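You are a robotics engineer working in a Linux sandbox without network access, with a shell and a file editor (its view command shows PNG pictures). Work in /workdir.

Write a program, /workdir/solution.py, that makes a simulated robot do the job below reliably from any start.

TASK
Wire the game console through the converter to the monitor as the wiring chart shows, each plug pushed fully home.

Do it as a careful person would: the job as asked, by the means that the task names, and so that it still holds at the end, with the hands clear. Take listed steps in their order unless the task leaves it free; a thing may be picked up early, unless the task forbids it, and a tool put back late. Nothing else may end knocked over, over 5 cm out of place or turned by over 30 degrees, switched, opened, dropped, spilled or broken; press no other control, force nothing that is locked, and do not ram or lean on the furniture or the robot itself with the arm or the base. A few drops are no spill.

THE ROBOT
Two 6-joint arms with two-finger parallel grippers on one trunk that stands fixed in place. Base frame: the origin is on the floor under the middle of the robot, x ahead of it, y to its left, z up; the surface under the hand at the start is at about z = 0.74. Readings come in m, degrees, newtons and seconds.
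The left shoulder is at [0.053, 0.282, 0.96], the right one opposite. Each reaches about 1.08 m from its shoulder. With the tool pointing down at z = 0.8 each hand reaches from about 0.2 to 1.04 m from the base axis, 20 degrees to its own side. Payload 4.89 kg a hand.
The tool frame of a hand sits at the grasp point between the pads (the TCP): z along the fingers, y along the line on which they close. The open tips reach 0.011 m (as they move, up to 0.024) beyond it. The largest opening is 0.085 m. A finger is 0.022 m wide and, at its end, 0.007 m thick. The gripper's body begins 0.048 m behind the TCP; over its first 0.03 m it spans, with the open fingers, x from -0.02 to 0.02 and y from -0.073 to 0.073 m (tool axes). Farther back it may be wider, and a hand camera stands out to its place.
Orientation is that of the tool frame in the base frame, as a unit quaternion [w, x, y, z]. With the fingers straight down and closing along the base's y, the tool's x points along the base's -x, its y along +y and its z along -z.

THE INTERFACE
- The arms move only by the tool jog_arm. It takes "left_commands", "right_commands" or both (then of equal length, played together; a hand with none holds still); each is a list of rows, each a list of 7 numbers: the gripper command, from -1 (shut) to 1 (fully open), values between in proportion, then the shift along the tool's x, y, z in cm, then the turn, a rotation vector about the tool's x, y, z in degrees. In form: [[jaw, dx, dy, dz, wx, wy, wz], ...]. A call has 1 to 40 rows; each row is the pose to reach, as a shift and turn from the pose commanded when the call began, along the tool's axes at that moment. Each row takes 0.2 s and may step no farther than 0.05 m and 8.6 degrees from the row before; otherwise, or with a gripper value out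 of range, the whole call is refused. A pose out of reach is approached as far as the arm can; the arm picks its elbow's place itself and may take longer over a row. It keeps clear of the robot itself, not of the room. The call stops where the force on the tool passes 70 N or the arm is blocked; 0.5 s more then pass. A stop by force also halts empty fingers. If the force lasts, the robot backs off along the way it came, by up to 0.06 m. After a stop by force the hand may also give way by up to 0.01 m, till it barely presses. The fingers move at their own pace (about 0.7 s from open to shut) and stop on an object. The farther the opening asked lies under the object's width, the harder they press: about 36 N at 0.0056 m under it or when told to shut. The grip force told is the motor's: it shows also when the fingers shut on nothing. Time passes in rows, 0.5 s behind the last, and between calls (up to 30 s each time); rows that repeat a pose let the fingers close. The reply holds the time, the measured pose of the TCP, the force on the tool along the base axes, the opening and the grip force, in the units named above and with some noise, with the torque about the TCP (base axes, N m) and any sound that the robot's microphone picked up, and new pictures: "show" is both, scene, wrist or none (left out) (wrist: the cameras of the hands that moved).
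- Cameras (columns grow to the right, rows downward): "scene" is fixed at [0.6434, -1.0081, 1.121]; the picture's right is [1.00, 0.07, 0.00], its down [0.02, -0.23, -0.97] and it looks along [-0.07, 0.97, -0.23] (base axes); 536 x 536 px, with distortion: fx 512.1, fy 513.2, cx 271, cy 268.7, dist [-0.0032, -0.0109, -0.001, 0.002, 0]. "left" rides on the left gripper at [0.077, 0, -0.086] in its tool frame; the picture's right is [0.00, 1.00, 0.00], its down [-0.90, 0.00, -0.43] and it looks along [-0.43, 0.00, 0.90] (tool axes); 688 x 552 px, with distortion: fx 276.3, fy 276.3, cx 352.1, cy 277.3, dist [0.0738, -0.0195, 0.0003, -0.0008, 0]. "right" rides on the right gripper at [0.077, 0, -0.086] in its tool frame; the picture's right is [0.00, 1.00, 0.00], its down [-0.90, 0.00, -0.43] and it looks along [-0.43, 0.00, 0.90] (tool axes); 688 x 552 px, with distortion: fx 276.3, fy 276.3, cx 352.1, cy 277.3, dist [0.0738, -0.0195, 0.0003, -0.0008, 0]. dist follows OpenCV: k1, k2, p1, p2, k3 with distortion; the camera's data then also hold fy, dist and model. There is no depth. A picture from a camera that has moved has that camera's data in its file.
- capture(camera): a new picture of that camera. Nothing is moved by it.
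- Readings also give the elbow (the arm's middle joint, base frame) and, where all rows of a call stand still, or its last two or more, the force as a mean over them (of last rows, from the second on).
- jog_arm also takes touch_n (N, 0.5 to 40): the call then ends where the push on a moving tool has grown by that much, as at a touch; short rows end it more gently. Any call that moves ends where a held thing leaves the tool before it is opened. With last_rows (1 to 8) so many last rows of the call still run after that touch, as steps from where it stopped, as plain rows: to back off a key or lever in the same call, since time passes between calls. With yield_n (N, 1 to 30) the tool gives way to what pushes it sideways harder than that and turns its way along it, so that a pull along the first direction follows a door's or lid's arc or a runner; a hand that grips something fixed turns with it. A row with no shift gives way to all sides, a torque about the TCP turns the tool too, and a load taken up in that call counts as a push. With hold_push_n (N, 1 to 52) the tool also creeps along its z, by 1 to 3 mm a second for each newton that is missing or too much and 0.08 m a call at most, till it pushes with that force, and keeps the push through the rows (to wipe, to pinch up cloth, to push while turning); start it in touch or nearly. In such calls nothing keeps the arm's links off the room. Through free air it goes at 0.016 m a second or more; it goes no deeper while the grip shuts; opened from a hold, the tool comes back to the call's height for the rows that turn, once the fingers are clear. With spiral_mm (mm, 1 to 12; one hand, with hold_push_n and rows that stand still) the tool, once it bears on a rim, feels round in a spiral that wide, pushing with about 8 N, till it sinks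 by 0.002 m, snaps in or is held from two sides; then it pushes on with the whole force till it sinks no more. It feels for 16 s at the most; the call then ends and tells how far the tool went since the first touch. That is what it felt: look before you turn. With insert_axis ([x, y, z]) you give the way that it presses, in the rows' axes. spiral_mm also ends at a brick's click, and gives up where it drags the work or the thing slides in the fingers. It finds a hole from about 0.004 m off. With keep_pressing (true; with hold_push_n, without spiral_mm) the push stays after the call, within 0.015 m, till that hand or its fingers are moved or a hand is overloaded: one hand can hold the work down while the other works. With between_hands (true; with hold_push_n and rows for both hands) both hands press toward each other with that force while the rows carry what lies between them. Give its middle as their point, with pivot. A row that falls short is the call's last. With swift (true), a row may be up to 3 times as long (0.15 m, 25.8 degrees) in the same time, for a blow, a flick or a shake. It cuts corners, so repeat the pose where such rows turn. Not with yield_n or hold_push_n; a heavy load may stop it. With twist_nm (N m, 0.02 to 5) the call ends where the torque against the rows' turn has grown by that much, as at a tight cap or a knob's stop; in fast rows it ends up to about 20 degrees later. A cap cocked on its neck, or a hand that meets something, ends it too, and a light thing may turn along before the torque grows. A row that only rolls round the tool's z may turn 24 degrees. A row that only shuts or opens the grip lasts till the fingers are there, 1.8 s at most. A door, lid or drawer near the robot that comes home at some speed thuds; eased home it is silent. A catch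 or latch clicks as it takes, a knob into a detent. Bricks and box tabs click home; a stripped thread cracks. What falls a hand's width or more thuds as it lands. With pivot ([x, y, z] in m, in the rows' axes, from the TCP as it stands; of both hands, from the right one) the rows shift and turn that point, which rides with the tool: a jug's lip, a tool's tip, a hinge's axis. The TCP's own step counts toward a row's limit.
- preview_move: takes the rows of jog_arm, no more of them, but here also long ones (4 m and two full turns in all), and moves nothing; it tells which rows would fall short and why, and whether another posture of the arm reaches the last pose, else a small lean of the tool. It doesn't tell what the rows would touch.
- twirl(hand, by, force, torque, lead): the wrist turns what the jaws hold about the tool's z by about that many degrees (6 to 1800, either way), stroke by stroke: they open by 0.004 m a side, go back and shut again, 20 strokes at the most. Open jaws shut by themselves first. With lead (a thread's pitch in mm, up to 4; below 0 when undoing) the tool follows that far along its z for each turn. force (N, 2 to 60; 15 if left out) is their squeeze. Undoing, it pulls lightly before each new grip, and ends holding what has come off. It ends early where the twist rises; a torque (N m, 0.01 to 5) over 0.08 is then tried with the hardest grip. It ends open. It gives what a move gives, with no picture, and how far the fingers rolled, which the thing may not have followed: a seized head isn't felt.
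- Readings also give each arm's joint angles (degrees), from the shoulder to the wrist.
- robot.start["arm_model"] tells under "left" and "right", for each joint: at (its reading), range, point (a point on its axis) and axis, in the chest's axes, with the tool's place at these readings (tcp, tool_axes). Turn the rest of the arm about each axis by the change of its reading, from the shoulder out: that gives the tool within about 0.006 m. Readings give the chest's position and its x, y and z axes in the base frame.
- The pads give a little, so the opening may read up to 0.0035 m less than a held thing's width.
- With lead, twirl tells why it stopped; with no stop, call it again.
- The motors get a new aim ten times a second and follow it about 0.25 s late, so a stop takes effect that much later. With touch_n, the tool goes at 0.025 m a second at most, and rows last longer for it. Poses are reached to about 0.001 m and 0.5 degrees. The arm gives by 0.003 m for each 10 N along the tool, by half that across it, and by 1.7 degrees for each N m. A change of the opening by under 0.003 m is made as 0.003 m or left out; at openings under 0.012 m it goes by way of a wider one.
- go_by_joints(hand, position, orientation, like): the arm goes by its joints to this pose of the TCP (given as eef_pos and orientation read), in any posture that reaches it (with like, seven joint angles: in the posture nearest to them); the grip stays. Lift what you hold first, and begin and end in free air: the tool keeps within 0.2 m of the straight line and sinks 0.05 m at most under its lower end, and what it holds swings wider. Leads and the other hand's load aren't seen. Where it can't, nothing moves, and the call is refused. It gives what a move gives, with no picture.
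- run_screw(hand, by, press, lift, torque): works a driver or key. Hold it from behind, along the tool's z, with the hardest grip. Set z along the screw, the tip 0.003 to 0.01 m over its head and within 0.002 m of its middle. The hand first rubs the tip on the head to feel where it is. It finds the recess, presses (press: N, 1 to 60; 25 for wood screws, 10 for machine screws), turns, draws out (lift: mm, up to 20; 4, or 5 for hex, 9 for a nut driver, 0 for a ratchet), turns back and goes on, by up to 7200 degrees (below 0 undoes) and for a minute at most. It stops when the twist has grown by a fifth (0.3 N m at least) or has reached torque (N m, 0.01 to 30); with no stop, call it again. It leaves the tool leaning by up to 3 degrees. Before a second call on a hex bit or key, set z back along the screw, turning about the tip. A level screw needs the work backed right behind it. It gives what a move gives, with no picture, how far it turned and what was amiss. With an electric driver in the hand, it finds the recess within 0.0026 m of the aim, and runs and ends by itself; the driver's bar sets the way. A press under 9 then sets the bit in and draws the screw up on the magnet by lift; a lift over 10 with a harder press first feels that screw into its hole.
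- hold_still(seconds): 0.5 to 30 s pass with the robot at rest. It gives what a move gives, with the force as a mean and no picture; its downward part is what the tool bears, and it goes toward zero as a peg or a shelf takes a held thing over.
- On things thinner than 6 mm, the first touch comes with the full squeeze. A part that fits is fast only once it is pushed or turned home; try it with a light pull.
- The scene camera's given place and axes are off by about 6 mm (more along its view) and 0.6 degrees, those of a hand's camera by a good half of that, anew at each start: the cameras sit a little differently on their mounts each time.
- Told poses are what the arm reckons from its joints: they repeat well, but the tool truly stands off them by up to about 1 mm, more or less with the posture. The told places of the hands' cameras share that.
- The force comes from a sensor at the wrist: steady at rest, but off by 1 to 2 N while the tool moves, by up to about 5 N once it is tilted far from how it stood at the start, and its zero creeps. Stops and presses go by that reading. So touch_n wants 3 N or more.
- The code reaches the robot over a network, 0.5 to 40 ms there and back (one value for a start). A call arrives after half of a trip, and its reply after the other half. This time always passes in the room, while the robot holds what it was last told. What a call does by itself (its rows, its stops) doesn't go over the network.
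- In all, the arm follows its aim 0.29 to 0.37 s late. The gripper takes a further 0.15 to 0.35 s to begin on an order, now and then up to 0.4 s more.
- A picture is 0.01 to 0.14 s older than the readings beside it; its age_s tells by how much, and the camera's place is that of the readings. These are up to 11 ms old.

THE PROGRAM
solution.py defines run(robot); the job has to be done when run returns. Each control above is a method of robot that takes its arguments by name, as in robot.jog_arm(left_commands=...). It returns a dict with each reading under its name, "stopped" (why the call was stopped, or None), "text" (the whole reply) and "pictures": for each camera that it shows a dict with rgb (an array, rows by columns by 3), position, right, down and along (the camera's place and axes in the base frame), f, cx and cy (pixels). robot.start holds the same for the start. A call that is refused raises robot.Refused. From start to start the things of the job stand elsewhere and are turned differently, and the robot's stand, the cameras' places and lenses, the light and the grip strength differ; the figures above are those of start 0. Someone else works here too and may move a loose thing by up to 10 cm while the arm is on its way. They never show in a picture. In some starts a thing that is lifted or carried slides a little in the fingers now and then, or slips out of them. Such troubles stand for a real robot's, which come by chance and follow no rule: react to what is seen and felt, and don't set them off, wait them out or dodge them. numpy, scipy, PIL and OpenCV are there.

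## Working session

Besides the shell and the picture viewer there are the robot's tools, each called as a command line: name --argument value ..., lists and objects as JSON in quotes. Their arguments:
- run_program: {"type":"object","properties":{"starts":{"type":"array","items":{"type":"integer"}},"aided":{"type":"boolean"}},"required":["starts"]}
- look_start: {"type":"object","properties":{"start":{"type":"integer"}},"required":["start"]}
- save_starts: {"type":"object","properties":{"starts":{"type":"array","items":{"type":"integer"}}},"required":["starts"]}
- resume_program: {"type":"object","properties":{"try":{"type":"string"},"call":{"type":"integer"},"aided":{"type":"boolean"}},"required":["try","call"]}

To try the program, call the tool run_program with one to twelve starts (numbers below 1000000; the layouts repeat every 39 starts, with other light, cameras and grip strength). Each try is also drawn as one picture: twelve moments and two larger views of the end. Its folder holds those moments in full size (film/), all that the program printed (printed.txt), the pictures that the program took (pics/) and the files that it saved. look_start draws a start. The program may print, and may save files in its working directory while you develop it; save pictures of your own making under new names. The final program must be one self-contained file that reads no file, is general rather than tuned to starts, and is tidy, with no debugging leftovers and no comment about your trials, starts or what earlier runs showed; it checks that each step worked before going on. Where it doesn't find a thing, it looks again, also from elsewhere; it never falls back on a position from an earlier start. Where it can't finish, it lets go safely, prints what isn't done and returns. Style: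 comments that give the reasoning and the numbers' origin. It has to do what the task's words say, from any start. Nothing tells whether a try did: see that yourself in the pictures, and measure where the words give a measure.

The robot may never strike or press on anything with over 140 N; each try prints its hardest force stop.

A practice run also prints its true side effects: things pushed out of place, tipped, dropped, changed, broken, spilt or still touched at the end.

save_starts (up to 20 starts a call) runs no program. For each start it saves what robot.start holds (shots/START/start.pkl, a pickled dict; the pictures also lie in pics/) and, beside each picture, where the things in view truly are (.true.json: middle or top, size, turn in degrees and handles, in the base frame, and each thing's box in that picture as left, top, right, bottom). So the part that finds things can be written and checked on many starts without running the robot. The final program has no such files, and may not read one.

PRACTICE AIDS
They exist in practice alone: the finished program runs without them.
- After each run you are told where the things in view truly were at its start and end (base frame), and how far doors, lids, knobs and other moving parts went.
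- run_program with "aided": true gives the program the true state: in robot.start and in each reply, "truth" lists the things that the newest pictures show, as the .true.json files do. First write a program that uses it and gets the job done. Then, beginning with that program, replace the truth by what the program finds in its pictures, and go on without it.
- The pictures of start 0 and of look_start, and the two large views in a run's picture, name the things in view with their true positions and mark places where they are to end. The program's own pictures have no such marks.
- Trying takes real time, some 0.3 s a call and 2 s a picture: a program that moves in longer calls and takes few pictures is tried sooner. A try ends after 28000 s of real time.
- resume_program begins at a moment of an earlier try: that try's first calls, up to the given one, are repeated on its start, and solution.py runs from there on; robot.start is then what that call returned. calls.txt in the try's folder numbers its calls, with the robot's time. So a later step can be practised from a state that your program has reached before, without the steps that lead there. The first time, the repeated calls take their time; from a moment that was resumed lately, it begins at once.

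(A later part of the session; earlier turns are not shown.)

```bash
cd /workdir && cat src/p0_head.py src/p2_things.py src/p4_arm.py
```

```text
"""Wire the game console through the converter to the monitor.

Lengths are in millimetres and angles in degrees, in the robot's base frame
unless a comment says otherwise.
"""
import contextlib
import functools
import itertools
from dataclasses import dataclass, replace

import cv2
import numpy as np
from PIL import Image, ImageDraw, ImageFont
from scipy import fft, ndimage, optimize, spatial
from scipy.spatial.transform import Rotation

TABLE = 740.0   # height of the bench top
UP = np.array([0.0, 0.0, 1.0])


# ------------------------------------------------------------------ geometry

def ahead(heading):
    """Level unit vector of a heading (0 is the base's x, 90 its y)."""
    return np.array([np.cos(np.radians(heading)), np.sin(np.radians(heading)), 0.0])


def bearing(vector):
    return np.degrees(np.arctan2(vector[1], vector[0]))


def wrap(angle):
    return (angle + 180.0) % 360.0 - 180.0


def at_height(point, z):
    return np.array([point[0], point[1], z], float)


def turn(axes, angles):
    return Rotation.from_euler(axes, angles, degrees=True).as_matrix()


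def lattice(*ranges):
    """All combinations of the given values, one to a row."""
    return np.stack(np.meshgrid(*ranges, indexing='ij'), -1).reshape(-1, len(ranges))


def disc(radius):
    size = 2 * int(round(radius)) + 1
    return cv2.getStructuringElement(cv2.MORPH_ELLIPSE, (size, size))


def grown(mask, radius):
    return cv2.dilate(mask.astype(np.uint8), disc(radius)) > 0


def sample(image, pixels, outside=0.0):
    """Values of a one-channel picture at (column, row) places."""
    return ndimage.map_coordinates(image, [pixels[..., 1], pixels[..., 0]],
                                   order=1, cval=outside)


def tempered(misfits, scale):
    """Misfits flattened beyond a scale, so that outliers do not pull a fit."""
    return np.sign(misfits) * scale * np.sqrt(np.log1p((misfits / scale) ** 2))


# ----------------------------------------------------------------- the things

@dataclass(frozen=True)
class Kind:
    """A kind of plug. Its frame sits in the middle of the body's front face,
    with x towards the metal tip."""
    name: str
    colour: str
    width: float
    height: float
    straight: float    # length of the body with parallel sides
    length: float      # of the whole body, which tapers behind that
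    tail: float        # width at the body's rear end
    tip: float         # length of the metal tip
    mouth: tuple       # width and height of the socket that takes it
    round: bool = False

    def section(self, x, width, height):
        if self.round or width < 8:
            corners = np.array([ahead(a)[:2] for a in range(0, 360, 30)])
        else:   # flat bodies have bevelled edges
            corners = np.vstack([lattice([-1, 1], [-0.7, 0.7]), lattice([-0.88, 0.88], [-1, 1])])
        return np.c_[np.full(len(corners), x), corners * [width / 2, height / 2]]

    def parts(self):
        """The body and the sleeve round the cord, as convex parts."""
        body = [self.section(0, self.width, self.height),
                self.section(-self.straight, self.width, self.height),
                self.section(-self.length, self.tail, 0.75 * self.height)]
        sleeve = [self.section(-self.length, 6.5, 6.5), self.section(-self.length - 12, 4, 4)]
        return [np.vstack(body), np.vstack(sleeve)]


VIDEO = Kind('video', 'blue', 34, 15, 26, 37, 20, 6.5, (17.5, 8.5))
JACK = Kind('sound', 'green', 11.3, 11.3, 24, 30, 8.5, 13.7, (4, 4), round=True)
BARREL = Kind('round power', 'red', 11.3, 11.3, 24, 30, 8.5, 9, (6.3, 6.3), round=True)
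USB = Kind('flat power', 'red', 17, 10, 21.5, 30.5, 9.5, 8.5, (12.5, 5))
SCREEN = Kind('screen', 'black', 21, 11, 21.5, 30.5, 12, 8.3, (14.7, 5))
KINDS = (VIDEO, JACK, BARREL, USB, SCREEN)
COLOURS = ('blue', 'green', 'red', 'black')


@dataclass(frozen=True)
class Socket:
    label: str
    offset: float        # to the right of the front's middle
    label_width: float
    kind: Kind


@dataclass(frozen=True)
class Model:
    """A device: the sockets on its front and the boxes that it fills, each as
    (left, right, front, back, top) from the middle of the front's foot."""
    name: str
    sockets: tuple
    boxes: tuple


SOCKET_HEIGHT, LABEL_HEIGHT, LETTER_SIZE = 34.3, 48.5, 5.6   # above the bench
CONSOLE = Model('console', (Socket('PHONES', -62.3, 34.3, JACK),
                            Socket('SOUND OUT', -8.0, 44.2, JACK),
                            Socket('VIDEO OUT', 56.0, 44.0, VIDEO)),
                ((-100, 100, 0, 250, 69),))
CONVERTER = Model('converter', (Socket('VIDEO IN', -50.2, 35.5, VIDEO),
                                Socket('5 V IN', 5.7, 22.7, BARREL),
                                Socket('SCREEN OUT', 53.7, 44.2, SCREEN)),
                  ((-85, 85, 0, 101, 63), (-35, 50, 45, 82, 80), (-97, 97, -2, 112, 12)))
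MONITOR = Model('monitor', (Socket('5 V OUT', -84.0, 32.0, USB),
                            Socket('INPUT A', -28.0, 32.6, SCREEN),
                            Socket('INPUT B', 28.0, 32.6, SCREEN),
                            Socket('SOUND IN', 84.0, 39.0, JACK)),
                ((-114, 114, 0, 150, 62), (-114, 114, 90, 150, 226)))
MODELS = (CONSOLE, CONVERTER, MONITOR)
# The converter is screwed to the bench, so the bench's top and the wall behind
# it (with a light switch that stands out) are boxes measured from the converter.
BENCH = Model('bench', (), ((-355, 385, -305, 335, 0),))
WALL = Model('wall', (), ((-1500, 1500, 320, 900, 1500),))

# The wiring chart, a row for each lead.
CHART = {'blue': ((CONSOLE, 'VIDEO OUT'), (CONVERTER, 'VIDEO IN')),
         'green': ((CONSOLE, 'SOUND OUT'), (MONITOR, 'SOUND IN')),
         'red': ((CONVERTER, '5 V IN'), (MONITOR, '5 V OUT')),
         'black': ((CONVERTER, 'SCREEN OUT'), (MONITOR, 'INPUT B'))}


@dataclass(eq=False)
class Device:
    """Where a device stands: the middle of its front's foot, and the heading
    in which plugs go in."""
    model: Model
    origin: np.ndarray
    heading: float
    score: float = 0.0   # how well the front matched when last seen
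    shown: float = 0.0   # and how much of it was in view

    @property
    def axes(self):
        """To the right, up and into the device, one to a row."""
        return np.array([ahead(self.heading - 90), UP, ahead(self.heading)])

    def point(self, right, height, depth=0.0):
        return self.origin + np.stack(np.broadcast_arrays(right, height, depth), -1) @ self.axes

    def mouth(self, socket):
        return self.point(socket.offset, SOCKET_HEIGHT)

    def bounds(self):
        return [(np.array([left, 0, front]), np.array([right, top, back]))
                for left, right, front, back, top in self.model.boxes]

    def distance(self, points):
        """How far points lie from the device (0 inside it)."""
        local = (points - self.origin) @ self.axes.T
        return np.min([np.linalg.norm(local - np.clip(local, low, high), axis=-1) for low, high in self.bounds()], 0)

    def hides(self, view, margin=2.0):
        """Mask of the pixels whose rays meet the device."""
        start = (view.place - self.origin) @ self.axes.T
        pace = 1 / (self.axes @ view.all_rays.T + 1e-9)
        mask = False
        for low, high in self.bounds():
            a, b = (low - margin - start)[:, None] * pace, (high + margin - start)[:, None] * pace
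            mask = mask | (np.maximum(np.minimum(a, b).max(0), 0) < np.maximum(a, b).min(0))
        return mask.reshape(view.shape)


@dataclass(eq=False)
class Plug:
    """Where a plug is: the middle of its body's front face and its heading."""
    kind: Kind
    front: np.ndarray
    heading: float
    score: float = 0.0

    def point(self, forward, left=0.0):
        axes = np.array([ahead(self.heading), ahead(self.heading + 90)])
        return self.front + np.stack(np.broadcast_arrays(forward, left), -1) @ axes

    @property
    def middle(self):
        return self.point(-self.kind.length / 2)

    def shifted(self, shift):
        return replace(self, front=self.front + shift)

    def parts(self):
        return [self.front + part @ turn('z', self.heading).T for part in self.kind.parts()]

    def solid(self, cord=0.0):
        """An obstacle, from the bench up, that holds the body and some of the cord."""
        kind, foot = self.kind, at_height(self.front, TABLE)
        box = (-kind.width / 2, kind.width / 2, -kind.length - cord, 0, self.front[2] - TABLE + kind.height / 2)
        return Device(Model('plug', (), (box,)), foot, self.heading)


# ------------------------------------------------------------------- the arms

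FLIP = np.diag([-1.0, 1.0, -1.0])
GIVE = 0.3   # mm that the arm gives way for each newton; up to twice that at full stretch


class Setback(Exception):
    """A step did not work and has to be tried afresh."""


@dataclass(frozen=True, eq=False)
class Pose:
    """A pose of the tool. At lean 0 the fingers point down, the camera is behind
    them and a held plug points along the heading; a lean swings the fingertips
    ahead. Headings are not wrapped, since the wrist has an end stop."""
    place: np.ndarray
    heading: float
    lean: float = 0.0
    roll: float = 0.0

    @property
    def axes(self):
        return turn('ZYX', [self.heading, -self.lean, self.roll]) @ FLIP

    def moved(self, forward=0.0, left=0.0, up=0.0):
        shift = forward * ahead(self.heading) + left * ahead(self.heading + 90) + up * UP
        return replace(self, place=self.place + shift)

    def at_least(self, height):
        """The same pose, raised if the TCP is less than this high above the bench."""
        return replace(self, place=at_height(self.place, max(self.place[2], TABLE + height)))

    def towards(self, other, share):
        return Pose(*((1 - share) * a + share * b for a, b in zip(vars(self).values(), vars(other).values())))

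    def angle_to(self, other):
        return np.linalg.norm([self.heading - other.heading, self.lean - other.lean, self.roll - other.roll])


class Arm:
    """One arm: its readings, its reach and its moves."""

    def __init__(self, robot, side):
        self.robot, self.side = robot, side
        model = robot.start['arm_model'][side]
        chest, chest_axes = 1000 * np.array(robot.start['chest position']), np.array(robot.start['chest axes'])
        self.rest = np.array(model['at'])
        self.limits = np.array(model['range'])
        self.pivots = chest + 1000 * np.array(model['point']) @ chest_axes
        self.shafts = np.array(model['axis']) @ chest_axes
        self.base = self.pivots[0]
        self.pose, self.snaps, self.pops = Pose(self.base, 0.0), 0, 0
        self.read(robot.start)
        self.first_pose = self.aim = self.pose
        self.arrivals = 1   # how many readings the estimate of the aim rests on
        self.jaw = 1.0
        # Parked, the hand is drawn back to its own shoulder and swung 45 degrees outward.
        heading = bearing(self.pose.place - self.base) + 45 * np.sign(self.base[1])
        self.parked = Pose(at_height(self.base + 290 * ahead(heading), TABLE + 400), heading)
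        self.parked_points = np.vstack([self.skeleton(self.parked), self.parked.place])
        self.mount, self.open_pictures = None, [robot.start['pictures'][side]]

    def read(self, reply):
        self.reply = reply
        axes = Rotation.from_quat(np.roll(reply[self.side + '_orientation'], -1)).as_matrix()
        heading, pitch, roll = Rotation.from_matrix(axes @ FLIP).as_euler('ZYX', degrees=True)
        self.pose = Pose(1000 * np.array(reply[self.side + '_eef_pos']),
                         self.pose.heading + wrap(heading - self.pose.heading), -pitch, roll)
        self.force = np.array(reply[self.side + '_force'])
        self.opening = 1000 * reply[self.side + '_grip_width']
        self.snaps += str(reply.get('heard')).count('snap')   # a plug going home
        self.pops += str(reply.get('heard')).count('pop')     # a plug coming out

    @property
    def load(self):
        """How hard the hand pushes along its heading."""
        return -self.force @ ahead(self.pose.heading)

    def swing(self, pose):
        """By how much the arm turns on its base from the start to a pose."""
        return wrap(bearing(pose.place - self.base) - bearing(self.first_pose.place - self.base))

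    def unwrapped(self, pose):
        """The same pose with the heading that is nearest the middle of the wrist's range."""
        middle = self.first_pose.heading + self.swing(pose) - self.rest[6] * self.shafts[6, 2]
        return replace(pose, heading=middle + wrap(pose.heading - middle))

    def reach(self, pose):
        return np.linalg.norm((pose.place - self.base)[:2])

    def eased(self, pose, shift):
        """A pose shifted towards the middle of the arm's range, 550 from its base."""
        outward = ahead(bearing(pose.place - self.base))
        return replace(pose, place=pose.place + np.sign(550 - self.reach(pose)) * shift * outward)

    def within_reach(self, pose):
        """A pose eased by as little as the arm needs."""
        return next((p for p in (self.eased(pose, shift) for shift in (0, 40, 80)) if self.skeleton(p) is not None), pose)

    def near(self, pose):
        """The same pose with the heading that takes the least turn from here."""
        return replace(pose, heading=self.aim.heading + wrap(pose.heading - self.aim.heading))

    def skeleton(self, pose):
        """Points along the middle of the arm's links with the tool at a pose,
        or None if the arm does not get there with some play left in each joint."""
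        swing, angles = self.swing(pose), self.rest.copy()
        angles[0] += swing * self.shafts[0, 2]
        angles[6] += (pose.heading - self.first_pose.heading - swing) * self.shafts[6, 2]
        wanted = pose.axes @ self.first_pose.axes.T
        for _ in range(15):   # Newton's method; a radian of the tool's turn counts as 200 mm
            steps = Rotation.from_rotvec(self.shafts * (angles - self.rest)[:, None], degrees=True).as_matrix()
            axes, shift, joints, shafts = np.eye(3), np.zeros(3), [], []
            for pivot, shaft, step in zip(self.pivots, self.shafts, steps):
                joints.append(axes @ pivot + shift)
                shafts.append(axes @ shaft)
                axes = axes @ step
                shift = joints[-1] - axes @ pivot
            tcp = axes @ self.first_pose.place + shift
            miss = np.r_[pose.place - tcp, 200 * Rotation.from_matrix(wanted @ axes.T).as_rotvec()]
            if np.linalg.norm(miss) < 0.5:
                break
            slopes = np.c_[np.cross(shafts, tcp - joints), 200 * np.array(shafts)].T
            change = np.degrees(np.linalg.lstsq(slopes, miss, rcond=None)[0])
            angles += change * min(1.0, 25 / abs(change).max())
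        else:
            return None
        play = np.delete(np.minimum(angles - self.limits[:, 0], self.limits[:, 1] - angles), 2)   # the third is rigid
        if (play < 2).any() or not 18 < angles[3] < 157 or angles[1] < -40:   # stretched out, or folded onto itself
            return None
        upper = np.linspace(joints[1], joints[3] + joints[1] - joints[0], 6)   # it stands beside the base
        return np.vstack([upper, np.linspace(joints[3], joints[4], 6), joints[5:]])

    def move(self, *poses, step=45.0, opening=None, **options):
        """Go through poses in rows of 0.2 s that are step mm and 7.5 degrees long at
        most. Returns False if the move was stopped or fell short."""
        if opening is not None:
            self.set_opening(opening)
        path, start = [], self.aim
        for end in poses:
            count = np.ceil(max(np.linalg.norm(end.place - start.place) / step, start.angle_to(end) / 7.5) - 0.01)
            path += [start.towards(end, share) for share in np.arange(1, count + 1) / count]
            start = end
        while path:
            count = 1   # a call takes 40 rows, and its turns must stay under half a circle
            while count < min(len(path), 39) and self.aim.angle_to(path[count]) < 170:
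                count += 1
            if not self.jog(path[:count] + [path[count - 1]], **options):
                return False
            path = path[count:]
        return True

    def jog(self, poses, mends=2, **options):
        """One call. Its rows count from the arm's aim, which is not told. Each
        arrival in free air shows the aim to within a millimetre, so they are averaged."""
        axes, goal = self.aim.axes, poses[-1]
        rows = [[self.jaw, *((pose.place - self.aim.place) @ axes / 10).tolist(),
                 *Rotation.from_matrix(axes.T @ pose.axes).as_rotvec(degrees=True).tolist()] for pose in poses]
        try:
            self.read(self.robot.jog_arm(**{self.side + '_commands': rows}, **options))
        except self.robot.Refused as refusal:
            raise Setback(f'a move was refused ({refusal})') from refusal
        load = np.linalg.norm(self.force)
        miss = np.linalg.norm(goal.place - self.pose.place) - 2 * GIVE * load
        if not self.reply['stopped'] and 3 < miss < 15 and mends:
            # It may still be settling. If not, the aim was off: half a degree makes 6 mm over a long way.
            self.aim = goal if mends == 2 or load > 4 else self.pose
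            return self.jog([goal] * 2, mends - 1)
        arrived = not self.reply['stopped'] and goal.angle_to(self.pose) < 3 and miss < 3
        if not arrived or 'hold_push_n' in options:
            goal, self.arrivals = self.pose, 1
        elif load < 4 and goal is not self.aim:
            self.arrivals = min(self.arrivals + 1, 4)
            goal = goal.towards(self.pose, 1 / self.arrivals)
        self.aim = goal
        return arrived

    def set_opening(self, opening):
        self.jaw = float(np.clip(2 * opening / FULL_OPENING - 1, -1, 1))

    def grip(self, opening):
        """Only work the fingers; such a row lasts until they are there."""
        self.set_opening(opening)
        self.jog([self.aim], mends=0)

    def look(self):
        """A picture at rest. The first ones with open fingers also calibrate the camera."""
        self.jog([self.aim] * 2, mends=0, show='wrist')
        picture = self.reply['pictures'][self.side]
        fresh = self.opening > FULL_OPENING - 0.5 and len(self.open_pictures) < 4
        if fresh:
            self.open_pictures.append(picture)
        if fresh or self.mount is None:
            self.mount = calibrate_mount(self.open_pictures)
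        return View(picture, self.pose.place, self.pose.axes, self.mount, self.opening)


@functools.lru_cache
def hand_points(opening):
    """Points all over the hand in the tool frame: the gripper, the camera's
    housing, the box opposite it and the wrist above them."""
    parts = gripper_parts(opening) + [lattice([40, 100], [-22, 22], [-120, -85]),
                                      lattice([-55, -30], [-20, 20], [-125, -88]),
                                      lattice([-40, 40], [-40, 40], [-290, -100])]
    points = np.vstack([(part[:, None] + part[None]).reshape(-1, 3) / 2 for part in parts])
    return points[np.unique(np.round(points / 5), axis=0, return_index=True)[1]]
```

```bash
cd /workdir && cat src/p1_hand.py src/p3_see.py
```

```text
# ------------------------------------------------- the gripper and its camera

FULL_OPENING = 85.0


def tip_reach(opening):
    """How far the fingertips stand beyond the TCP: 24 when shut, less as they
    swing out on links of 57.15 that are upright at an opening of 9.8."""
    return 24.0 - 57.15 + np.sqrt(57.15 ** 2 - (opening / 2 - 4.9) ** 2)


def gripper_parts(opening):
    """The gripper as convex parts, each an array of corners in the tool frame."""
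    half, tip = opening / 2, tip_reach(opening)
    inner = np.array([half + 7.8, tip - 47.5])   # the finger's two hinges
    outer = inner + [17.9, -6.5]
    swing = np.radians(41.1) - np.arcsin((half - 4.9) / 57.15)
    elbow = [30.6 + 31.7 * np.cos(swing - 0.12), -86.6 + 31.7 * np.sin(swing - 0.12)]
    ring = np.array([ahead(a)[:2] for a in range(0, 360, 45)])

    def link(a, b, radius):
        return np.vstack([a + radius * ring, b + radius * ring])

    def slab(y0, y1, z0, z1):
        return lattice([y0, y1], [z0, z1])

    side = [(slab(half, half + 7.5, tip - 37.5, tip), 11),         # pad
            (slab(half + 7, half + 14, tip - 45, tip - 7), 7.5),   # finger's back
            (link(inner, outer, 8), 9),
            (link([12.7, -80], inner, 7.5), 17.5),
            (link(elbow, outer, 8), 13.5),
            (slab(0, 15, -90, -49), 11.5),                         # palm
            (np.array([[0, -55], [15, -56], [38, -72], [38, -90], [0, -90]]), 19)]
    return [np.array([[x, sign * y, z] for y, z in outline for x in (-depth, depth)], float)
            for outline, depth in side for sign in (1, -1)]


class Camera:
    """A lens at a place; its axes are the picture's right, down and along."""

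    def __init__(self, picture, place, axes):
        self.place, self.axes = place, axes
        self.matrix = np.array([[picture['f'], 0, picture['cx']],
                                [0, picture.get('fy', picture['f']), picture['cy']],
                                [0, 0, 1]])
        self.distortion = np.array(picture.get('dist', np.zeros(5)), float)
        self.shape = picture['rgb'].shape[:2]

    def project(self, points):
        """Pixels of points; those behind or far beside the lens land far outside."""
        seen = (points - self.place) @ self.axes
        depth = np.maximum(seen[..., 2], 1.0)
        x, y = seen[..., 0] / depth, seen[..., 1] / depth
        k1, k2, p1, p2, k3 = self.distortion
        r2 = np.minimum(x * x + y * y, 3.0)   # the polynomial holds to the corners only
        gain = 1 + r2 * (k1 + r2 * (k2 + r2 * k3))
        u = x * gain + 2 * p1 * x * y + p2 * (r2 + 2 * x * x)
        v = y * gain + 2 * p2 * x * y + p1 * (r2 + 2 * y * y)
        return np.stack([u, v], -1) * np.diag(self.matrix)[:2] + self.matrix[:2, 2]

    def rays(self, pixels):
        flat = cv2.undistortPoints(np.asarray(pixels, float).reshape(-1, 1, 2),
                                   self.matrix, self.distortion).reshape(-1, 2)
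        return np.c_[flat, np.ones(len(flat))] @ self.axes.T

    def all_rays(self):
        return self.rays(lattice(*map(np.arange, self.shape))[:, ::-1]).astype(np.float32)

    def on_level(self, pixel, z):
        """Where the ray of a pixel meets the level plane at height z."""
        ray = self.rays(pixel)[0]
        return self.place + ray * (z - self.place[2]) / min(ray[2], -1e-3)

    def resample(self, image, points):
        """The picture's values at a two-dimensional grid of points."""
        pixels = np.clip(self.project(points), -9, 9999).astype(np.float32)
        return cv2.remap(image, pixels, None, cv2.INTER_LINEAR)

    def cover(self, parts):
        """Mask of the pixels that small convex parts cover."""
        mask = np.zeros(self.shape, np.uint8)
        for corners in parts:
            pixels = np.clip(self.project(corners), -4000, 4000).astype(np.int32)
            cv2.fillConvexPoly(mask, cv2.convexHull(pixels), 1)
        return mask > 0


# Straight edges of the open gripper's outline as its camera sees it (tool frame,
# side of positive y): the pad's end, its lower and its far edge, and two
# edges of the palm. The background lies to the right of each as it runs.
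OUTLINE = np.array([[[11.0, 48.0, 7.2], [11.0, 43.0, 7.2]],
                    [[7.0, 42.45, 10.15], [-6.0, 42.45, 10.15]],
                    [[-10.65, 42.5, 5.0], [-10.65, 42.5, -22.0]],
                    [[11.0, 13.5, -49.35], [11.0, 8.5, -49.35]],
                    [[10.95, 6.3, -49.72], [10.86, 1.3, -51.02]]])
MOUNT_PLACE = np.array([76.8, 0.0, -86.2])   # the camera's nominal place and axes
MOUNT_AXES = turn('zy', [90, -25.48])


def calibrate_mount(pictures):
    """The camera's true place and axes in the tool frame, from pictures with
    the fingers open. The told ones are off by some 3 mm, twice what a socket
    forgives; the gripper's own outline fixes them to a few tenths."""
    points, tangents = [], []
    for (start, end), count in zip(OUTLINE, (5, 8, 14, 8, 8)):
        for mirror in (np.array([1, 1, 1]), np.array([1, -1, 1])):
            steps = (np.arange(count)[:, None] + 0.5) / count
            points.append((start + steps * (end - start)) * mirror)
            tangents.append(np.tile((end - start) * mirror * mirror[1], (count, 1)))
    points, tangents = np.vstack(points), np.vstack(tangents)

    def mounted(error):
        twist = Rotation.from_rotvec(error[3:6], degrees=True).as_matrix()
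        return Camera(pictures[0], MOUNT_PLACE + error[:3], MOUNT_AXES @ twist)

    camera = mounted(np.zeros(6))
    along = camera.project(points + 0.01 * tangents) - camera.project(points)
    outward = along[:, ::-1] * [-1, 1] / np.linalg.norm(along, axis=1)[:, None]
    greys = [ndimage.gaussian_filter(p['rgb'].mean(2), 0.7) for p in pictures]

    # First the shift with the best dark-to-bright step all round the outline.
    shifts = lattice(np.arange(-8, 8.1, 0.8), np.arange(-6.4, 6.5, 0.8), np.arange(-11, 11.1, 1.0))
    pixels = camera.project(points - shifts[:, None])
    contrast = 0
    for grey in greys:
        soft = ndimage.gaussian_filter(np.sqrt(grey), 1.2)
        step = sample(soft, pixels + 3 * outward) - sample(soft, pixels - 3 * outward)
        contrast = contrast + np.clip(step, -1, 3).sum(1)
    error = np.r_[shifts[np.argmax(contrast)], np.zeros(4)]

    # Then all six freedoms, and a seventh for blur that fattens the outline.
    spread = np.array([2.4, 1.8, 3.5, 0.22, 0.22, 0.22, 0.2])
    for reach in (5.0, 3.5, 2.0):
        pixels = mounted(error).project(points)
        offsets = np.arange(-reach, reach + 0.01, 0.25)
        lines = pixels[:, None] + offsets[:, None] * outward[:, None]
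        edges, weights = [], []
        for grey in greys:
            slope = sample(grey, lines + outward[:, None]) - sample(grey, lines - outward[:, None])
            peak, height = slope.argmax(1), slope.max(1)
            crest = np.maximum(slope - height[:, None] / 2, 0) * (abs(offsets - offsets[peak, None]) < 2)
            edges.append(pixels + outward * (crest @ offsets / (crest.sum(1) + 1e-9))[:, None])
            weights.append((height > 18) & (peak > 0) & (peak < len(offsets) - 1))
        edges, weights = np.array(edges), np.array(weights) / (0.2 * np.sqrt(len(greys)))

        def misfit(trial):
            gaps = ((edges - mounted(trial).project(points)) * outward).sum(-1) - trial[6]
            return np.r_[(tempered(gaps, 0.5) * weights).ravel(), trial / spread]

        error = optimize.least_squares(misfit, error).x
    camera = mounted(error)
    return camera.place, camera.axes


class View(Camera):
    """A picture of a hand camera, placed by the tool's pose and the mount."""

    def __init__(self, picture, tcp, tool_axes, mount, opening):
        super().__init__(picture, tcp + tool_axes @ mount[0], tool_axes @ mount[1])
        self.tcp, self.tool_axes, self.opening = tcp, tool_axes, opening
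        self.rgb = picture['rgb'].astype(np.float32)
        own = self.cover([tcp + part @ tool_axes.T for part in gripper_parts(opening)])
        self.clear = ~grown(own, 3)   # where the hand is not in the way
        self.colours = lead_colours(self.rgb, self.clear)


# ------------------------------------------------------------ finding devices

FACE_GRAIN = 0.25                      # a drawn front has pixels of this size
FACE_TOP, FACE_BOTTOM = 55.0, 26.0     # and spans these heights


def face_reach(model):
    return max(abs(s.offset) + s.label_width / 2 for s in model.sockets) + 4


@functools.lru_cache
def drawn_face(model):
    """The front as it should look, 1 for ink: each socket with its label above."""
    reach = face_reach(model)
    face = Image.new('L', (round(2 * reach / FACE_GRAIN), round((FACE_TOP - FACE_BOTTOM) / FACE_GRAIN)))
    font = ImageFont.load_default(60)

    def box(offset, height, size):
        return [round(v / FACE_GRAIN) for v in (reach + offset - size[0] / 2, FACE_TOP - height - size[1] / 2, *size)]

    for socket in model.sockets:
        words = Image.new('L', (600, 100))
        ImageDraw.Draw(words).text((10, 10), socket.label, 255, font, stroke_width=1.5)
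        x, y, w, h = box(socket.offset, LABEL_HEIGHT, (socket.label_width, LETTER_SIZE))
        face.paste(words.crop(words.getbbox()).resize((w, h)), (x, y))
        x, y, w, h = box(socket.offset, SOCKET_HEIGHT, socket.kind.mouth)
        draw = ImageDraw.Draw(face)
        (draw.ellipse if socket.kind.round else draw.rectangle)((x, y, x + w - 1, y + h - 1), 200)
    return np.asarray(face, np.float32) / 255


def face_samples(model, step, blur, taken):
    """Offsets and heights of a grid on the front, the blurred ink there, and
    which of the samples are not hidden by the plugs in the taken sockets."""
    reach = face_reach(model)
    right, height = np.meshgrid(np.arange(-reach + 1, reach - 1, step[0]),
                                np.arange(FACE_TOP - 1, FACE_BOTTOM + 1, -step[1]))
    soft = ndimage.gaussian_filter(drawn_face(model), np.array(blur)[::-1] / FACE_GRAIN)
    free = np.ones(right.shape, bool)
    for socket in taken:
        free &= (abs(right - socket.offset) > socket.kind.width / 2 + 10) | (height > LABEL_HEIGHT - 4)
    return right, height, sample(soft, np.stack([reach + right, FACE_TOP - height], -1) / FACE_GRAIN - 0.5), free


def ink(view, hidden, size):
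    """How much darker than its surroundings each pixel is, for marks up to size
    pixels thick, and where that can be told: not on the hand, a lead or what is hidden."""
    grey = view.rgb.mean(2)
    paper = cv2.morphologyEx(cv2.GaussianBlur(grey, (0, 0), 1), cv2.MORPH_CLOSE, disc(size / 2))
    tinted = sum(view.colours[c] for c in COLOURS if c != 'black') > 0.5
    known = (view.clear & ~hidden & ~grown(tinted, 1)).astype(np.float32)
    return np.clip(1 - grey / (paper + 1), 0, 0.7) * known, known


def fit_device(view, hidden, device, taken):
    """Shift and turn a device until its drawn front matches the picture best.
    The score is their correlation; taken are the sockets that plugs hide."""
    offset = device.point(0, LABEL_HEIGHT) - view.place
    pixel = np.linalg.norm(offset) / view.matrix[0, 0]
    facing = offset @ ahead(device.heading) / np.linalg.norm(offset)
    if facing < 0.2:
        return replace(device, score=0.0)
    marks, known = ink(view, hidden, 11 / pixel + 2)

    def moved(change):
        return replace(device, origin=device.point(change[0], 0, change[1]), heading=device.heading + change[2])

    change = np.zeros(3)
    for blur, stride in ((1.6, 1.5), (0.5, 0.4)):
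        across = np.hypot(blur, 0.7 * pixel)
        right, height, wanted, free = face_samples(device.model, (across, 1.0), (across, across / facing), taken)
        soft = cv2.GaussianBlur(marks, (0, 0), blur / pixel)
        weight = free * sample(known, view.project(moved(change).point(right, height)))
        shown = (weight * wanted).sum() / (free * wanted).sum()
        if shown < 0.15:
            return replace(device, score=0.0)
        weight /= weight.sum()
        wanted = wanted - (weight * wanted).sum()

        def mismatch(trial):
            seen = sample(soft, view.project(moved(trial).point(right, height)))
            seen -= (weight * seen).sum()
            return -(weight * seen * wanted).sum() / np.sqrt(
                ((weight * seen ** 2).sum() + 0.01 ** 2) * (weight * wanted ** 2).sum())

        best = optimize.minimize(mismatch, change, method='Nelder-Mead', options={
            'initial_simplex': change + stride * np.vstack([np.zeros(3), np.eye(3)]), 'xatol': 0.03, 'fatol': 1e-3})
        change = best.x
    return replace(moved(change), score=-best.fun, shown=shown)


def search_devices(view, hidden, models, centre, radius, headings, taken):
    """The best match of each model's front within a radius of a place and at
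    the given headings. For each height on a front, the picture's ink is laid
    on the level plane of that height; a front is then a row in all these maps."""
    grain, rise = 2.0, 3.0
    pixel = np.linalg.norm(at_height(centre, TABLE) - view.place) / view.matrix[0, 0]
    marks = cv2.GaussianBlur(ink(view, hidden, 12 / pixel + 2)[0], (0, 0), 1.2 / pixel)
    half = int((radius + 120) / grain)
    steps = np.arange(-half, half + 1) * grain
    level = at_height(centre, TABLE) + np.dstack([*np.meshgrid(steps, steps), np.zeros((len(steps),) * 2)])
    faces = {model: face_samples(model, (grain, rise), (1.8, 2.2), taken[model]) for model in models}
    maps = [view.resample(marks, level + height * UP) for height in faces[models[0]][1][:, 0]]
    size = cv2.getOptimalDFTSize(len(steps))
    within = np.hypot(*np.meshgrid(steps, steps)) <= radius
    found = {model: [] for model in models}

    def slide(spectrum, pattern):
        """The sums of a pattern times the maps, for each place of its middle."""
        sums = fft.irfft(np.einsum('hyk,hk->yk', spectrum, fft.rfft(pattern.astype(np.float32), size).conj()), size)
        return np.roll(sums, pattern.shape[1] // 2, 1)[:, :len(steps)]

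    for heading in headings:
        axes = np.array([ahead(heading - 90), ahead(heading)])[:, :2].T
        warp = np.c_[axes, half - axes @ [half, half]]
        rows = np.array([cv2.warpAffine(m, warp, m.shape, flags=cv2.INTER_LINEAR | cv2.WARP_INVERSE_MAP) for m in maps])
        plain, squared = fft.rfft([rows, rows ** 2], size)
        for model, (right, _, wanted, free) in faces.items():
            weight, count = free / free.sum(), free.shape[1]
            spread = slide(squared, weight) - slide(plain, weight) ** 2
            match = slide(plain, weight * (wanted - wanted[free].mean()) / wanted[free].std())
            match = within * match / np.sqrt(np.maximum(spread, 0) + 0.012 ** 2)
            row, column = np.unravel_index(match.argmax(), match.shape)
            origin = (at_height(centre, TABLE) + steps[row] * ahead(heading)
                      + (steps[column] - right[0, count // 2]) * ahead(heading - 90))
            found[model].append(Device(model, origin, heading, match[row, column]))
    best = {}
    for model, guesses in found.items():
        rivals = []
        for guess in sorted(guesses, key=lambda d: -d.score):
            if len(rivals) < 3 and all(np.linalg.norm(guess.origin - d.origin) > 15 for d in rivals):
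                rivals.append(guess)
        best[model] = max((fit_device(view, hidden, d, taken[model]) for d in rivals),
                          key=lambda d: d.score * min(1.0, 0.4 + d.shown))
    return best


# -------------------------------------------------------------- finding plugs

def ramp(values, low, high):
    return np.clip((values - low) / (high - low), 0, 1)


def lead_colours(rgb, clear):
    """How surely each pixel shows a lead of each colour, from 0 to 1.
    Tints are log ratios to the bench, the commonest thing in view, which
    takes out the camera's colour cast; each ramp lies midway between two classes."""
    smooth = cv2.GaussianBlur(rgb, (0, 0), 0.6) + 12   # keeps grain in the dark from reading as tint
    grey = smooth.mean(2)
    bench = np.median(smooth[clear & (grey > np.percentile(grey[clear], 40))], axis=0)
    red, green, blue = np.log(smooth / bench).transpose(2, 0, 1)
    cool, leafy = blue - red, green - (red + blue) / 2
    shares = {'blue': ramp(cool, 0.45, 0.75) * ramp(leafy, 0.35, 0.2),
              'green': ramp(leafy, 0.15, 0.4) * ramp(green - red, 0.1, 0.3),
              'red': ramp(red - green, 0.35, 0.7)}
    # Shadows on the bench get as dark as the sheen on a black plug, but are warmer.
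    small = cv2.resize(grey, None, fx=0.25, fy=0.25, interpolation=cv2.INTER_AREA)
    around = cv2.resize(cv2.morphologyEx(small, cv2.MORPH_CLOSE, disc(10)), grey.shape[::-1])
    limit = 0.36 + 0.24 * ramp(cool, -0.15, 0.12)
    tinted = cv2.dilate(np.minimum(2 * sum(shares.values()), 1), disc(1))
    shares['black'] = ramp(grey / around - limit, 0.06, -0.06) * (1 - tinted)
    return {colour: (share * clear).astype(np.float32) for colour, share in shares.items()}


def evidence(view, colour, hidden=np.False_):
    """+1 where a pixel has a lead's colour, -1 where it has not, and 0 where
    that cannot be told: behind the hand, a device or another lead."""
    others = sum(view.colours[c] for c in COLOURS if c != colour and c != 'black')
    others = cv2.dilate(np.minimum(others, 1), disc(1))
    own = view.colours[colour]
    return ((own - (1 - own) * (1 - others)) * (view.clear & ~hidden)).astype(np.float32)


def dark_evidence(view, part):
    """The same for a black plug before a dark device: +1 where a pixel is about
    as dark as the place where the plug should be."""
    grey = cv2.GaussianBlur(view.rgb.mean(2), (0, 0), 0.6) + 12
    own = np.median(grey[view.cover([part])])
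    return ((2 * ramp(grey / own, 1.45, 1.15) - 1) * view.clear).astype(np.float32)


def match_outline(view, signs, parts, slack):
    """Slide the outline of a plug's parts over the evidence by up to slack mm.
    Returns the best score (1 if the outline is filled and nothing of that
    colour lies round it) and the shift in pixels."""
    body = parts[0].mean(0)
    pixel = (body - view.place) @ view.axes[:, 2] / view.matrix[0, 0]
    if pixel < 0.1:
        return -1.0, np.zeros(2)
    rim, play = int(np.ceil(2.5 / pixel)), int(np.ceil(slack / pixel))
    hulls = [cv2.convexHull(view.project(part).astype(np.float32))[:, 0] for part in parts]
    low = np.floor(np.vstack(hulls).min(0)) - rim
    size = (np.ceil(np.vstack(hulls).max(0)) + rim + 1 - low).astype(int)
    if size.max() > 400:
        return -1.0, np.zeros(2)
    layers = []
    for hull in hulls:   # drawn four times too fine, for smooth edges
        fine = np.zeros(4 * size[::-1], np.uint8)
        cv2.fillConvexPoly(fine, np.round((hull - low) * 4 + 1.5).astype(np.int32), 255)
        layers.append(cv2.resize(fine, size, interpolation=cv2.INTER_AREA) / np.float32(255))
    inside = np.maximum(*layers)
    around = np.maximum(cv2.dilate(layers[0], disc(rim)) - inside, 0)
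    pattern = (inside / inside.sum() - around / around.sum()) / 2
    patch = cv2.warpAffine(signs, np.c_[np.eye(2), play - low], size + 2 * play, flags=cv2.INTER_NEAREST)
    scores = cv2.matchTemplate(patch, pattern, cv2.TM_CCORR)
    crest = np.maximum(scores - scores.max() + 0.04, 0)
    return scores.max(), np.array(ndimage.center_of_mass(crest))[::-1] - play


def fit_plug(view, signs, plug, turns, slack):
    """The best match of a plug among turns about its middle, within slack mm."""
    results = []
    for angle in turns:
        trial = replace(plug, heading=wrap(plug.heading + angle))
        trial.front = plug.middle + plug.kind.length / 2 * ahead(trial.heading)
        trial.score, shift = match_outline(view, signs, trial.parts(), slack)
        trial.front += view.on_level(view.project(plug.middle) + shift, plug.front[2]) - plug.middle
        results.append(trial)
    return max(results, key=lambda p: p.score)


def distinct(plugs):
    """The plugs, the clearest first, without those that are a clearer one over again."""
    kept = []
    for plug in sorted(plugs, key=lambda p: -p.score):
        if all(p.kind.colour != plug.kind.colour or np.linalg.norm(p.middle - plug.middle) > 0.9 * p.kind.width
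               for p in kept):
            kept.append(plug)
    return kept


def find_plugs(view, hidden, bench):
    """The plugs that lie on the bench in a picture, the clearest first. A plug is
    a stretch of a lead's colour that is much wider than the cord, yet no wide patch."""
    grain = 2.0
    left, right, front, back, _ = bench.model.boxes[0]
    across, depth = np.meshgrid(np.arange(left, right, grain), np.arange(front, back, grain))
    level = bench.point(across, 6, depth)
    plugs = []
    for colour in COLOURS:
        signs = evidence(view, colour, hidden)
        uncovered = abs(signs) + (hidden | ~view.clear)
        shares = view.resample(view.colours[colour] * ~hidden, level)
        dense = cv2.GaussianBlur(shares, (0, 0), 4 / grain)
        promise = (dense > 0.5) * (dense - 0.6 * cv2.GaussianBlur(shares, (0, 0), 14 / grain))
        for _ in range(9):
            spot = np.unravel_index(promise.argmax(), promise.shape)
            if promise[spot] < 0.3:
                break
            fits = []
            for kind in (k for k in KINDS if k.colour == colour):
                plug = Plug(kind, at_height(level[spot], TABLE + kind.height / 2) + [kind.length / 2, 0, 0], 0.0)
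                plug = fit_plug(view, signs, plug, np.arange(0, 360, 15), 14)
                plug = fit_plug(view, signs, plug, (-8, -4, 0, 4, 8, 172, 176, 180, 184, 188), 5)
                fits.append(fit_plug(view, signs, plug, np.arange(-3, 3.1, 1), 2))
            plug = max(fits, key=lambda p: p.score)
            promise[np.linalg.norm(level - level[spot], axis=-1) < 14] = 0
            if plug.score > 0.25:   # what other cords cover does not count against it, up to a half
                plug.score /= max(uncovered[grown(view.cover(plug.parts()), 2)].mean(), 0.5)
            if plug.score > 0.52:
                promise[np.linalg.norm(level - plug.middle, axis=-1) < max(plug.kind.width, 25) * 0.7] = 0
                plugs.append(plug)
    return distinct(plugs)
```

```bash
cd /workdir && cat src/dev.py src/xh.py src/x9.py; cat sm lg mv.py build.sh; ls runs | tail -30
```

```text
# ---- development hooks (not part of the final program)
import pickle as _pk, sys as _sys, traceback as _tb
_LOG = open('log.txt', 'w'); _V = []; _N = [0]; _T = [0]; _MAX = [520]
_print = print
def log(*a):
    _print(f'[{_N[0]} t{_T[0]:.0f}]', *a, file=_LOG, flush=True)
def print(*a):
    log('PRINT', *a)
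    if str(a[0]).startswith('Not done'): _print(*a)
def _r(x, n=1): return np.round(np.asarray(x, float), n).tolist()
def _f(x):
    if isinstance(x, Pose): return f'P{_r(x.place)} h{x.heading:.1f} l{x.lean:.1f}'
    if isinstance(x, Plug): return f'<{x.kind.name} {_r(x.front[:2])} h{x.heading:.0f} s{x.score:.2f}>'
    if isinstance(x, Device): return f'<{x.model.name} {_r(x.origin[:2])} h{x.heading:.1f} s{x.score:.2f} v{x.shown:.2f}>'
    if isinstance(x, Hold): return f'H({x.kind.name} l{x.lean} {_r(x.front)})'
    if isinstance(x, View): return f'view{getattr(x, "n", "")}'
    if isinstance(x, Clutter): return _f(x.plug)
    if isinstance(x, Arm): return x.side
    if isinstance(x, (Kind, Model)): return x.name
    if isinstance(x, Socket): return x.label
    if isinstance(x, Wiring): return ''
    if isinstance(x, dict): return ' '.join(_f(v) for v in x.values())
    if isinstance(x, list) and x and isinstance(x[0], np.ndarray): return ''
    if isinstance(x, list) and x and isinstance(x[0], Device): return _f((x[0], x[-1]))
    if isinstance(x, (list, tuple, set)): return '(' + ' '.join(_f(v) for v in x) + ')'
    if isinstance(x, np.ndarray): return str(_r(x)) if x.size < 7 else 'arr'
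    if isinstance(x, (float, np.floating)): return f'{x:.2f}'
    return str(x)
def _wrap(owner, name, args=True):
    g = globals()
    f = g.get(name) if owner is None else getattr(owner, name, None)
    if f is None: return
    def w(*a, **k):
        r = f(*a, **k); log(name, _f(a) if args else '', '->', _f(r)); return r
    if owner is None: g[name] = w
    else: setattr(owner, name, w)
for _n in 'free_cord next_port approach plan_fetch pick offset feel_round push jab note_plugs lay_down aim_at slide_path see_to check'.split(): _wrap(Wiring, _n, _n in ('see_to',))
_wrap(None, 'search_devices', False)
_refit = Wiring.refit
def _refit2(self, view, model, held=()):
    b = self.devices[model]; r = _refit(self, view, model, held); log('refit', _f(b), '->', r, _f(self.devices[model])); return r
Wiring.refit = _refit2
_jog = Arm.jog
def _jog2(self, rows, mends=2, **o):
    ok = _jog(self, rows, mends, **o); r = self.reply; _N[0] += 1; _T[0] = r['t']
    if _N[0] > _MAX[0]: raise RuntimeError('too many calls')
    f = self.force @ turn('z', self.pose.heading)
    log('  jog', self.side[0], len(rows), {k: (_r(v, 2) if not isinstance(v, str) else v) for k, v in o.items()} or '', _f(self.pose), 'F', _r(f), 'w', _r(self.opening), (r['stopped'] or '').split('): ', 1)[-1][:70],
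        {k: v for k, v in r.items() if not k.startswith(('left', 'right', 'chest', 'stop')) and k not in ('t', 'text', 'stopped', 'pictures', 'truth')} or '', '' if ok or r['stopped'] else 'SHORT')
    return ok
Arm.jog = _jog2
_look = Arm.look
_JOB = [None]
def _look2(self):
    v = _look(self); v.n = len(_V); pic = self.reply['pictures'][self.side]; J = _JOB[0]
    cv2.imwrite(f'v{v.n:03d}.png', pic['rgb'][..., ::-1])
    _V.append(dict(pic={k: x for k, x in pic.items() if k != 'rgb'}, tcp=v.tcp, axes=v.tool_axes, mount=self.mount, w=v.opening, call=_N[0], by=_sys._getframe(1).f_code.co_name,
                   side=self.side, pose=tuple(vars(self.pose).values()), truth=self.reply.get('truth'),
                   devices=[(d.model.name, d.origin, d.heading) for d in J.devices.values()], seated=[str(p) for p in J.seated]))
    _pk.dump(_V, open('views.pkl', 'wb')); log('VIEW', v.n, _V[-1]['by'])
    return v
Arm.look = _look2
_cl = Clutter.__init__
def _cl2(self, plug, *a):
    _cl(self, plug, *a); log('clutter', _f(plug), f'{self.round_grip(plug):.0f}')
Clutter.__init__ = _cl2
_work = Wiring.work
def _work2(self):
    r = _work(self)
    try:
        row = self.devices[CONVERTER]
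        self.look_from(Pose(row.point(0, 270, -170), row.heading, 15)); self.look_from(Pose(row.point(0, 270, -60), row.heading, 62))
    except Exception as e: log('no last look', e)
    return r
Wiring.work = _work2
_init = Wiring.__init__
def _init2(self, robot):
    _init(self, robot); _JOB[0] = self
Wiring.__init__ = _init2
_run = run
def run(robot):
    try: _run(robot)
    except Exception:
        log(_tb.format_exc()); _print(_tb.format_exc()[-600:])
    _print('t', _T[0], 'seated', len(_JOB[0].seated))

# experiment harness for resumed runs
class _R:
    def __init__(s, robot, start): s.r = robot; s.start = start
    def __getattr__(s, n): return getattr(s.r, n)
def resumed(robot, layout, runname, view):
    J = Wiring(_R(robot, _pk.load(open(f'/workdir/shots/{layout}/start.pkl', 'rb'))))
    d = _pk.load(open(f'/workdir/runs/{runname}/views.pkl', 'rb'))[view]
    for a in J.arms:
        a.read(robot.start); a.aim = a.pose = a.unwrapped(a.pose); a.jaw = 1.0 if a.opening > 84 else 2 * a.opening / 85 - 1
        if a.side == d['side']: J.arm = a; a.mount = d['mount']; a.open_pictures *= 4
    J.devices = {m: Device(m, o, h, 0.9, 0.9) for n, o, h in d['devices'] for m in MODELS if m.name == n}
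    J.seated = {p for p in ORDER if str(p) in d['seated']}
    _MAX[0] = 130
    return J
def _run(robot):
    J = resumed(robot, 27, '031_start66', 10); _MAX[0] = 60
    J.tries[PORTS['black'][1]] = 1
    log(_work(J))
#!/usr/bin/env python3
# sm RUN...: one-line story of a run
import sys,re,glob,os
runs=[os.path.basename(r) for a in sys.argv[1:] for r in sorted(glob.glob(f'/workdir/runs/{a}'))]
for run in runs:
    parts=[[0,'',[]]]
    for l in open(f'/workdir/runs/{run}/log.txt'):
        out=parts[-1][2]
        m=re.match(r'\[(\d+) t\d+\] +(.*)',l)
        if not m:
            if 'Error' in l: out.append(l.strip())
            continue
        n,t=m.groups()
        if t.startswith('next_port'): w=t.split('-> ')[1].split(); parts.append([n,f'{w[0][:4]}.'+''.join(w[1:])[:5],[]])
        elif t.startswith('VIEW') and 'inspect' in t: out.append('v'+t.split()[1])
        elif t.startswith('clutter'):
            if int(t.split()[-1])>13: out.append('c'+t.split()[-1])
        elif t.startswith('plan_fetch'): out.append('nofetch' if t.endswith('None') else 'FETCH')
        elif t.startswith('push') and t.endswith('False'): out.append('nosnap')
        elif t.startswith('free_cord'): out.append('freecord')
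        elif t.startswith('jab'): out.append('jab'+t.split('-> ')[1][0])
        elif t.startswith('PRINT'): out.append('['+t[6:].split(': ',1)[-1].replace('the ','')+']')
        elif t.startswith('see_to'): out.append(f'{n}SEE'+t[7:].split('->')[0])
        elif t.startswith('check'): out.append('check'+t.split('-> ')[1][0])
        elif t.startswith('jog'):
            for k in ('spiral',"pop",'thud','leant','blocked','passed','SHORT'):
                if k in t: out.append(f'{k}@{n}!')
    txt=[]; last=None; rep=0
    for n,name,out in parts:
        key=(name,re.sub(r'\d+','',' '.join(out)))
        if key==last: txt.append('+'); continue
        last=key
        if all(re.fullmatch(r'v\d+',o) for o in out) and len(out)<3: txt.append(name[:2+len(name)//2] and '|'+name)
        else: txt.append(f'|{n} {name} '+' '.join(out))
    s=int(run.split('start')[1])
    print(f'{s}({s%39}):',' '.join(txt).replace('+ +','++').replace('+ +','++'))
#!/bin/bash
# lg RUN FROM TO [width]: compact log of calls FROM..TO
awk -v a=$2 -v b=$3 '{n=substr($1,2)+0; if ($1 ~ /^\[[0-9]/) c=n; if (c>=a && c<=b) print}' runs/$1/log.txt | grep -v "'show'" | sed -E "s/ +/ /g; s/ t[0-9]+\]/]/; s/\{'touch_n': ([0-9]+)\.0\}/T\1/; s/the force on the tool changed by.*/TOUCH/; s/([0-9])\.[0-9],/\1,/g; s/, /,/g; s/jog //" | cut -c1-${4:-150}
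import sys; from tools.ds import *
# mv.py out cols scale run:i[:x0,y0,x1,y1] ...
k=float(sys.argv[2]); ims=[]
for a in sys.argv[3:]:
    p=a.split(':')
    for i in p[1].split(','):
        f=glob.glob(f'runs/{p[0]}/film/{i[1:]}*')[0] if i[0]=='f' else f'runs/{p[0]}/v{int(i):03d}.png'
        im=cv2.imread(f)[...,::-1]
        if len(p)>2: x0,y0,x1,y1=map(int,p[2].split(',')); im=im[y0:y1,x0:x1]
        ims.append(text(cv2.resize(im,None,fx=k,fy=k,interpolation=cv2.INTER_AREA if k<1 else cv2.INTER_CUBIC),p[0][9:]+':'+i))
save('view/a.png',tile(ims,int(sys.argv[1])))
#!/bin/bash
# build.sh [dev-part]: concatenates the parts
cd /workdir; cat src/p[0-9]*.py > sol.py
if [ -n "$1" ]; then cat sol.py "$@" > solution.py; fi
024_start76
025_start76
026_start66
027_start12
028_start105
028_start108
028_start112
028_start115
028_start44
028_start53
028_start63
028_start78
029_start112
030_start66
031_start66
032_start112
033_start66
034_start66
035_start118
035_start119
035_start120
035_start121
035_start123
035_start124
035_start125
035_start126
035_start127
035_start128
035_start130
035_start151
```

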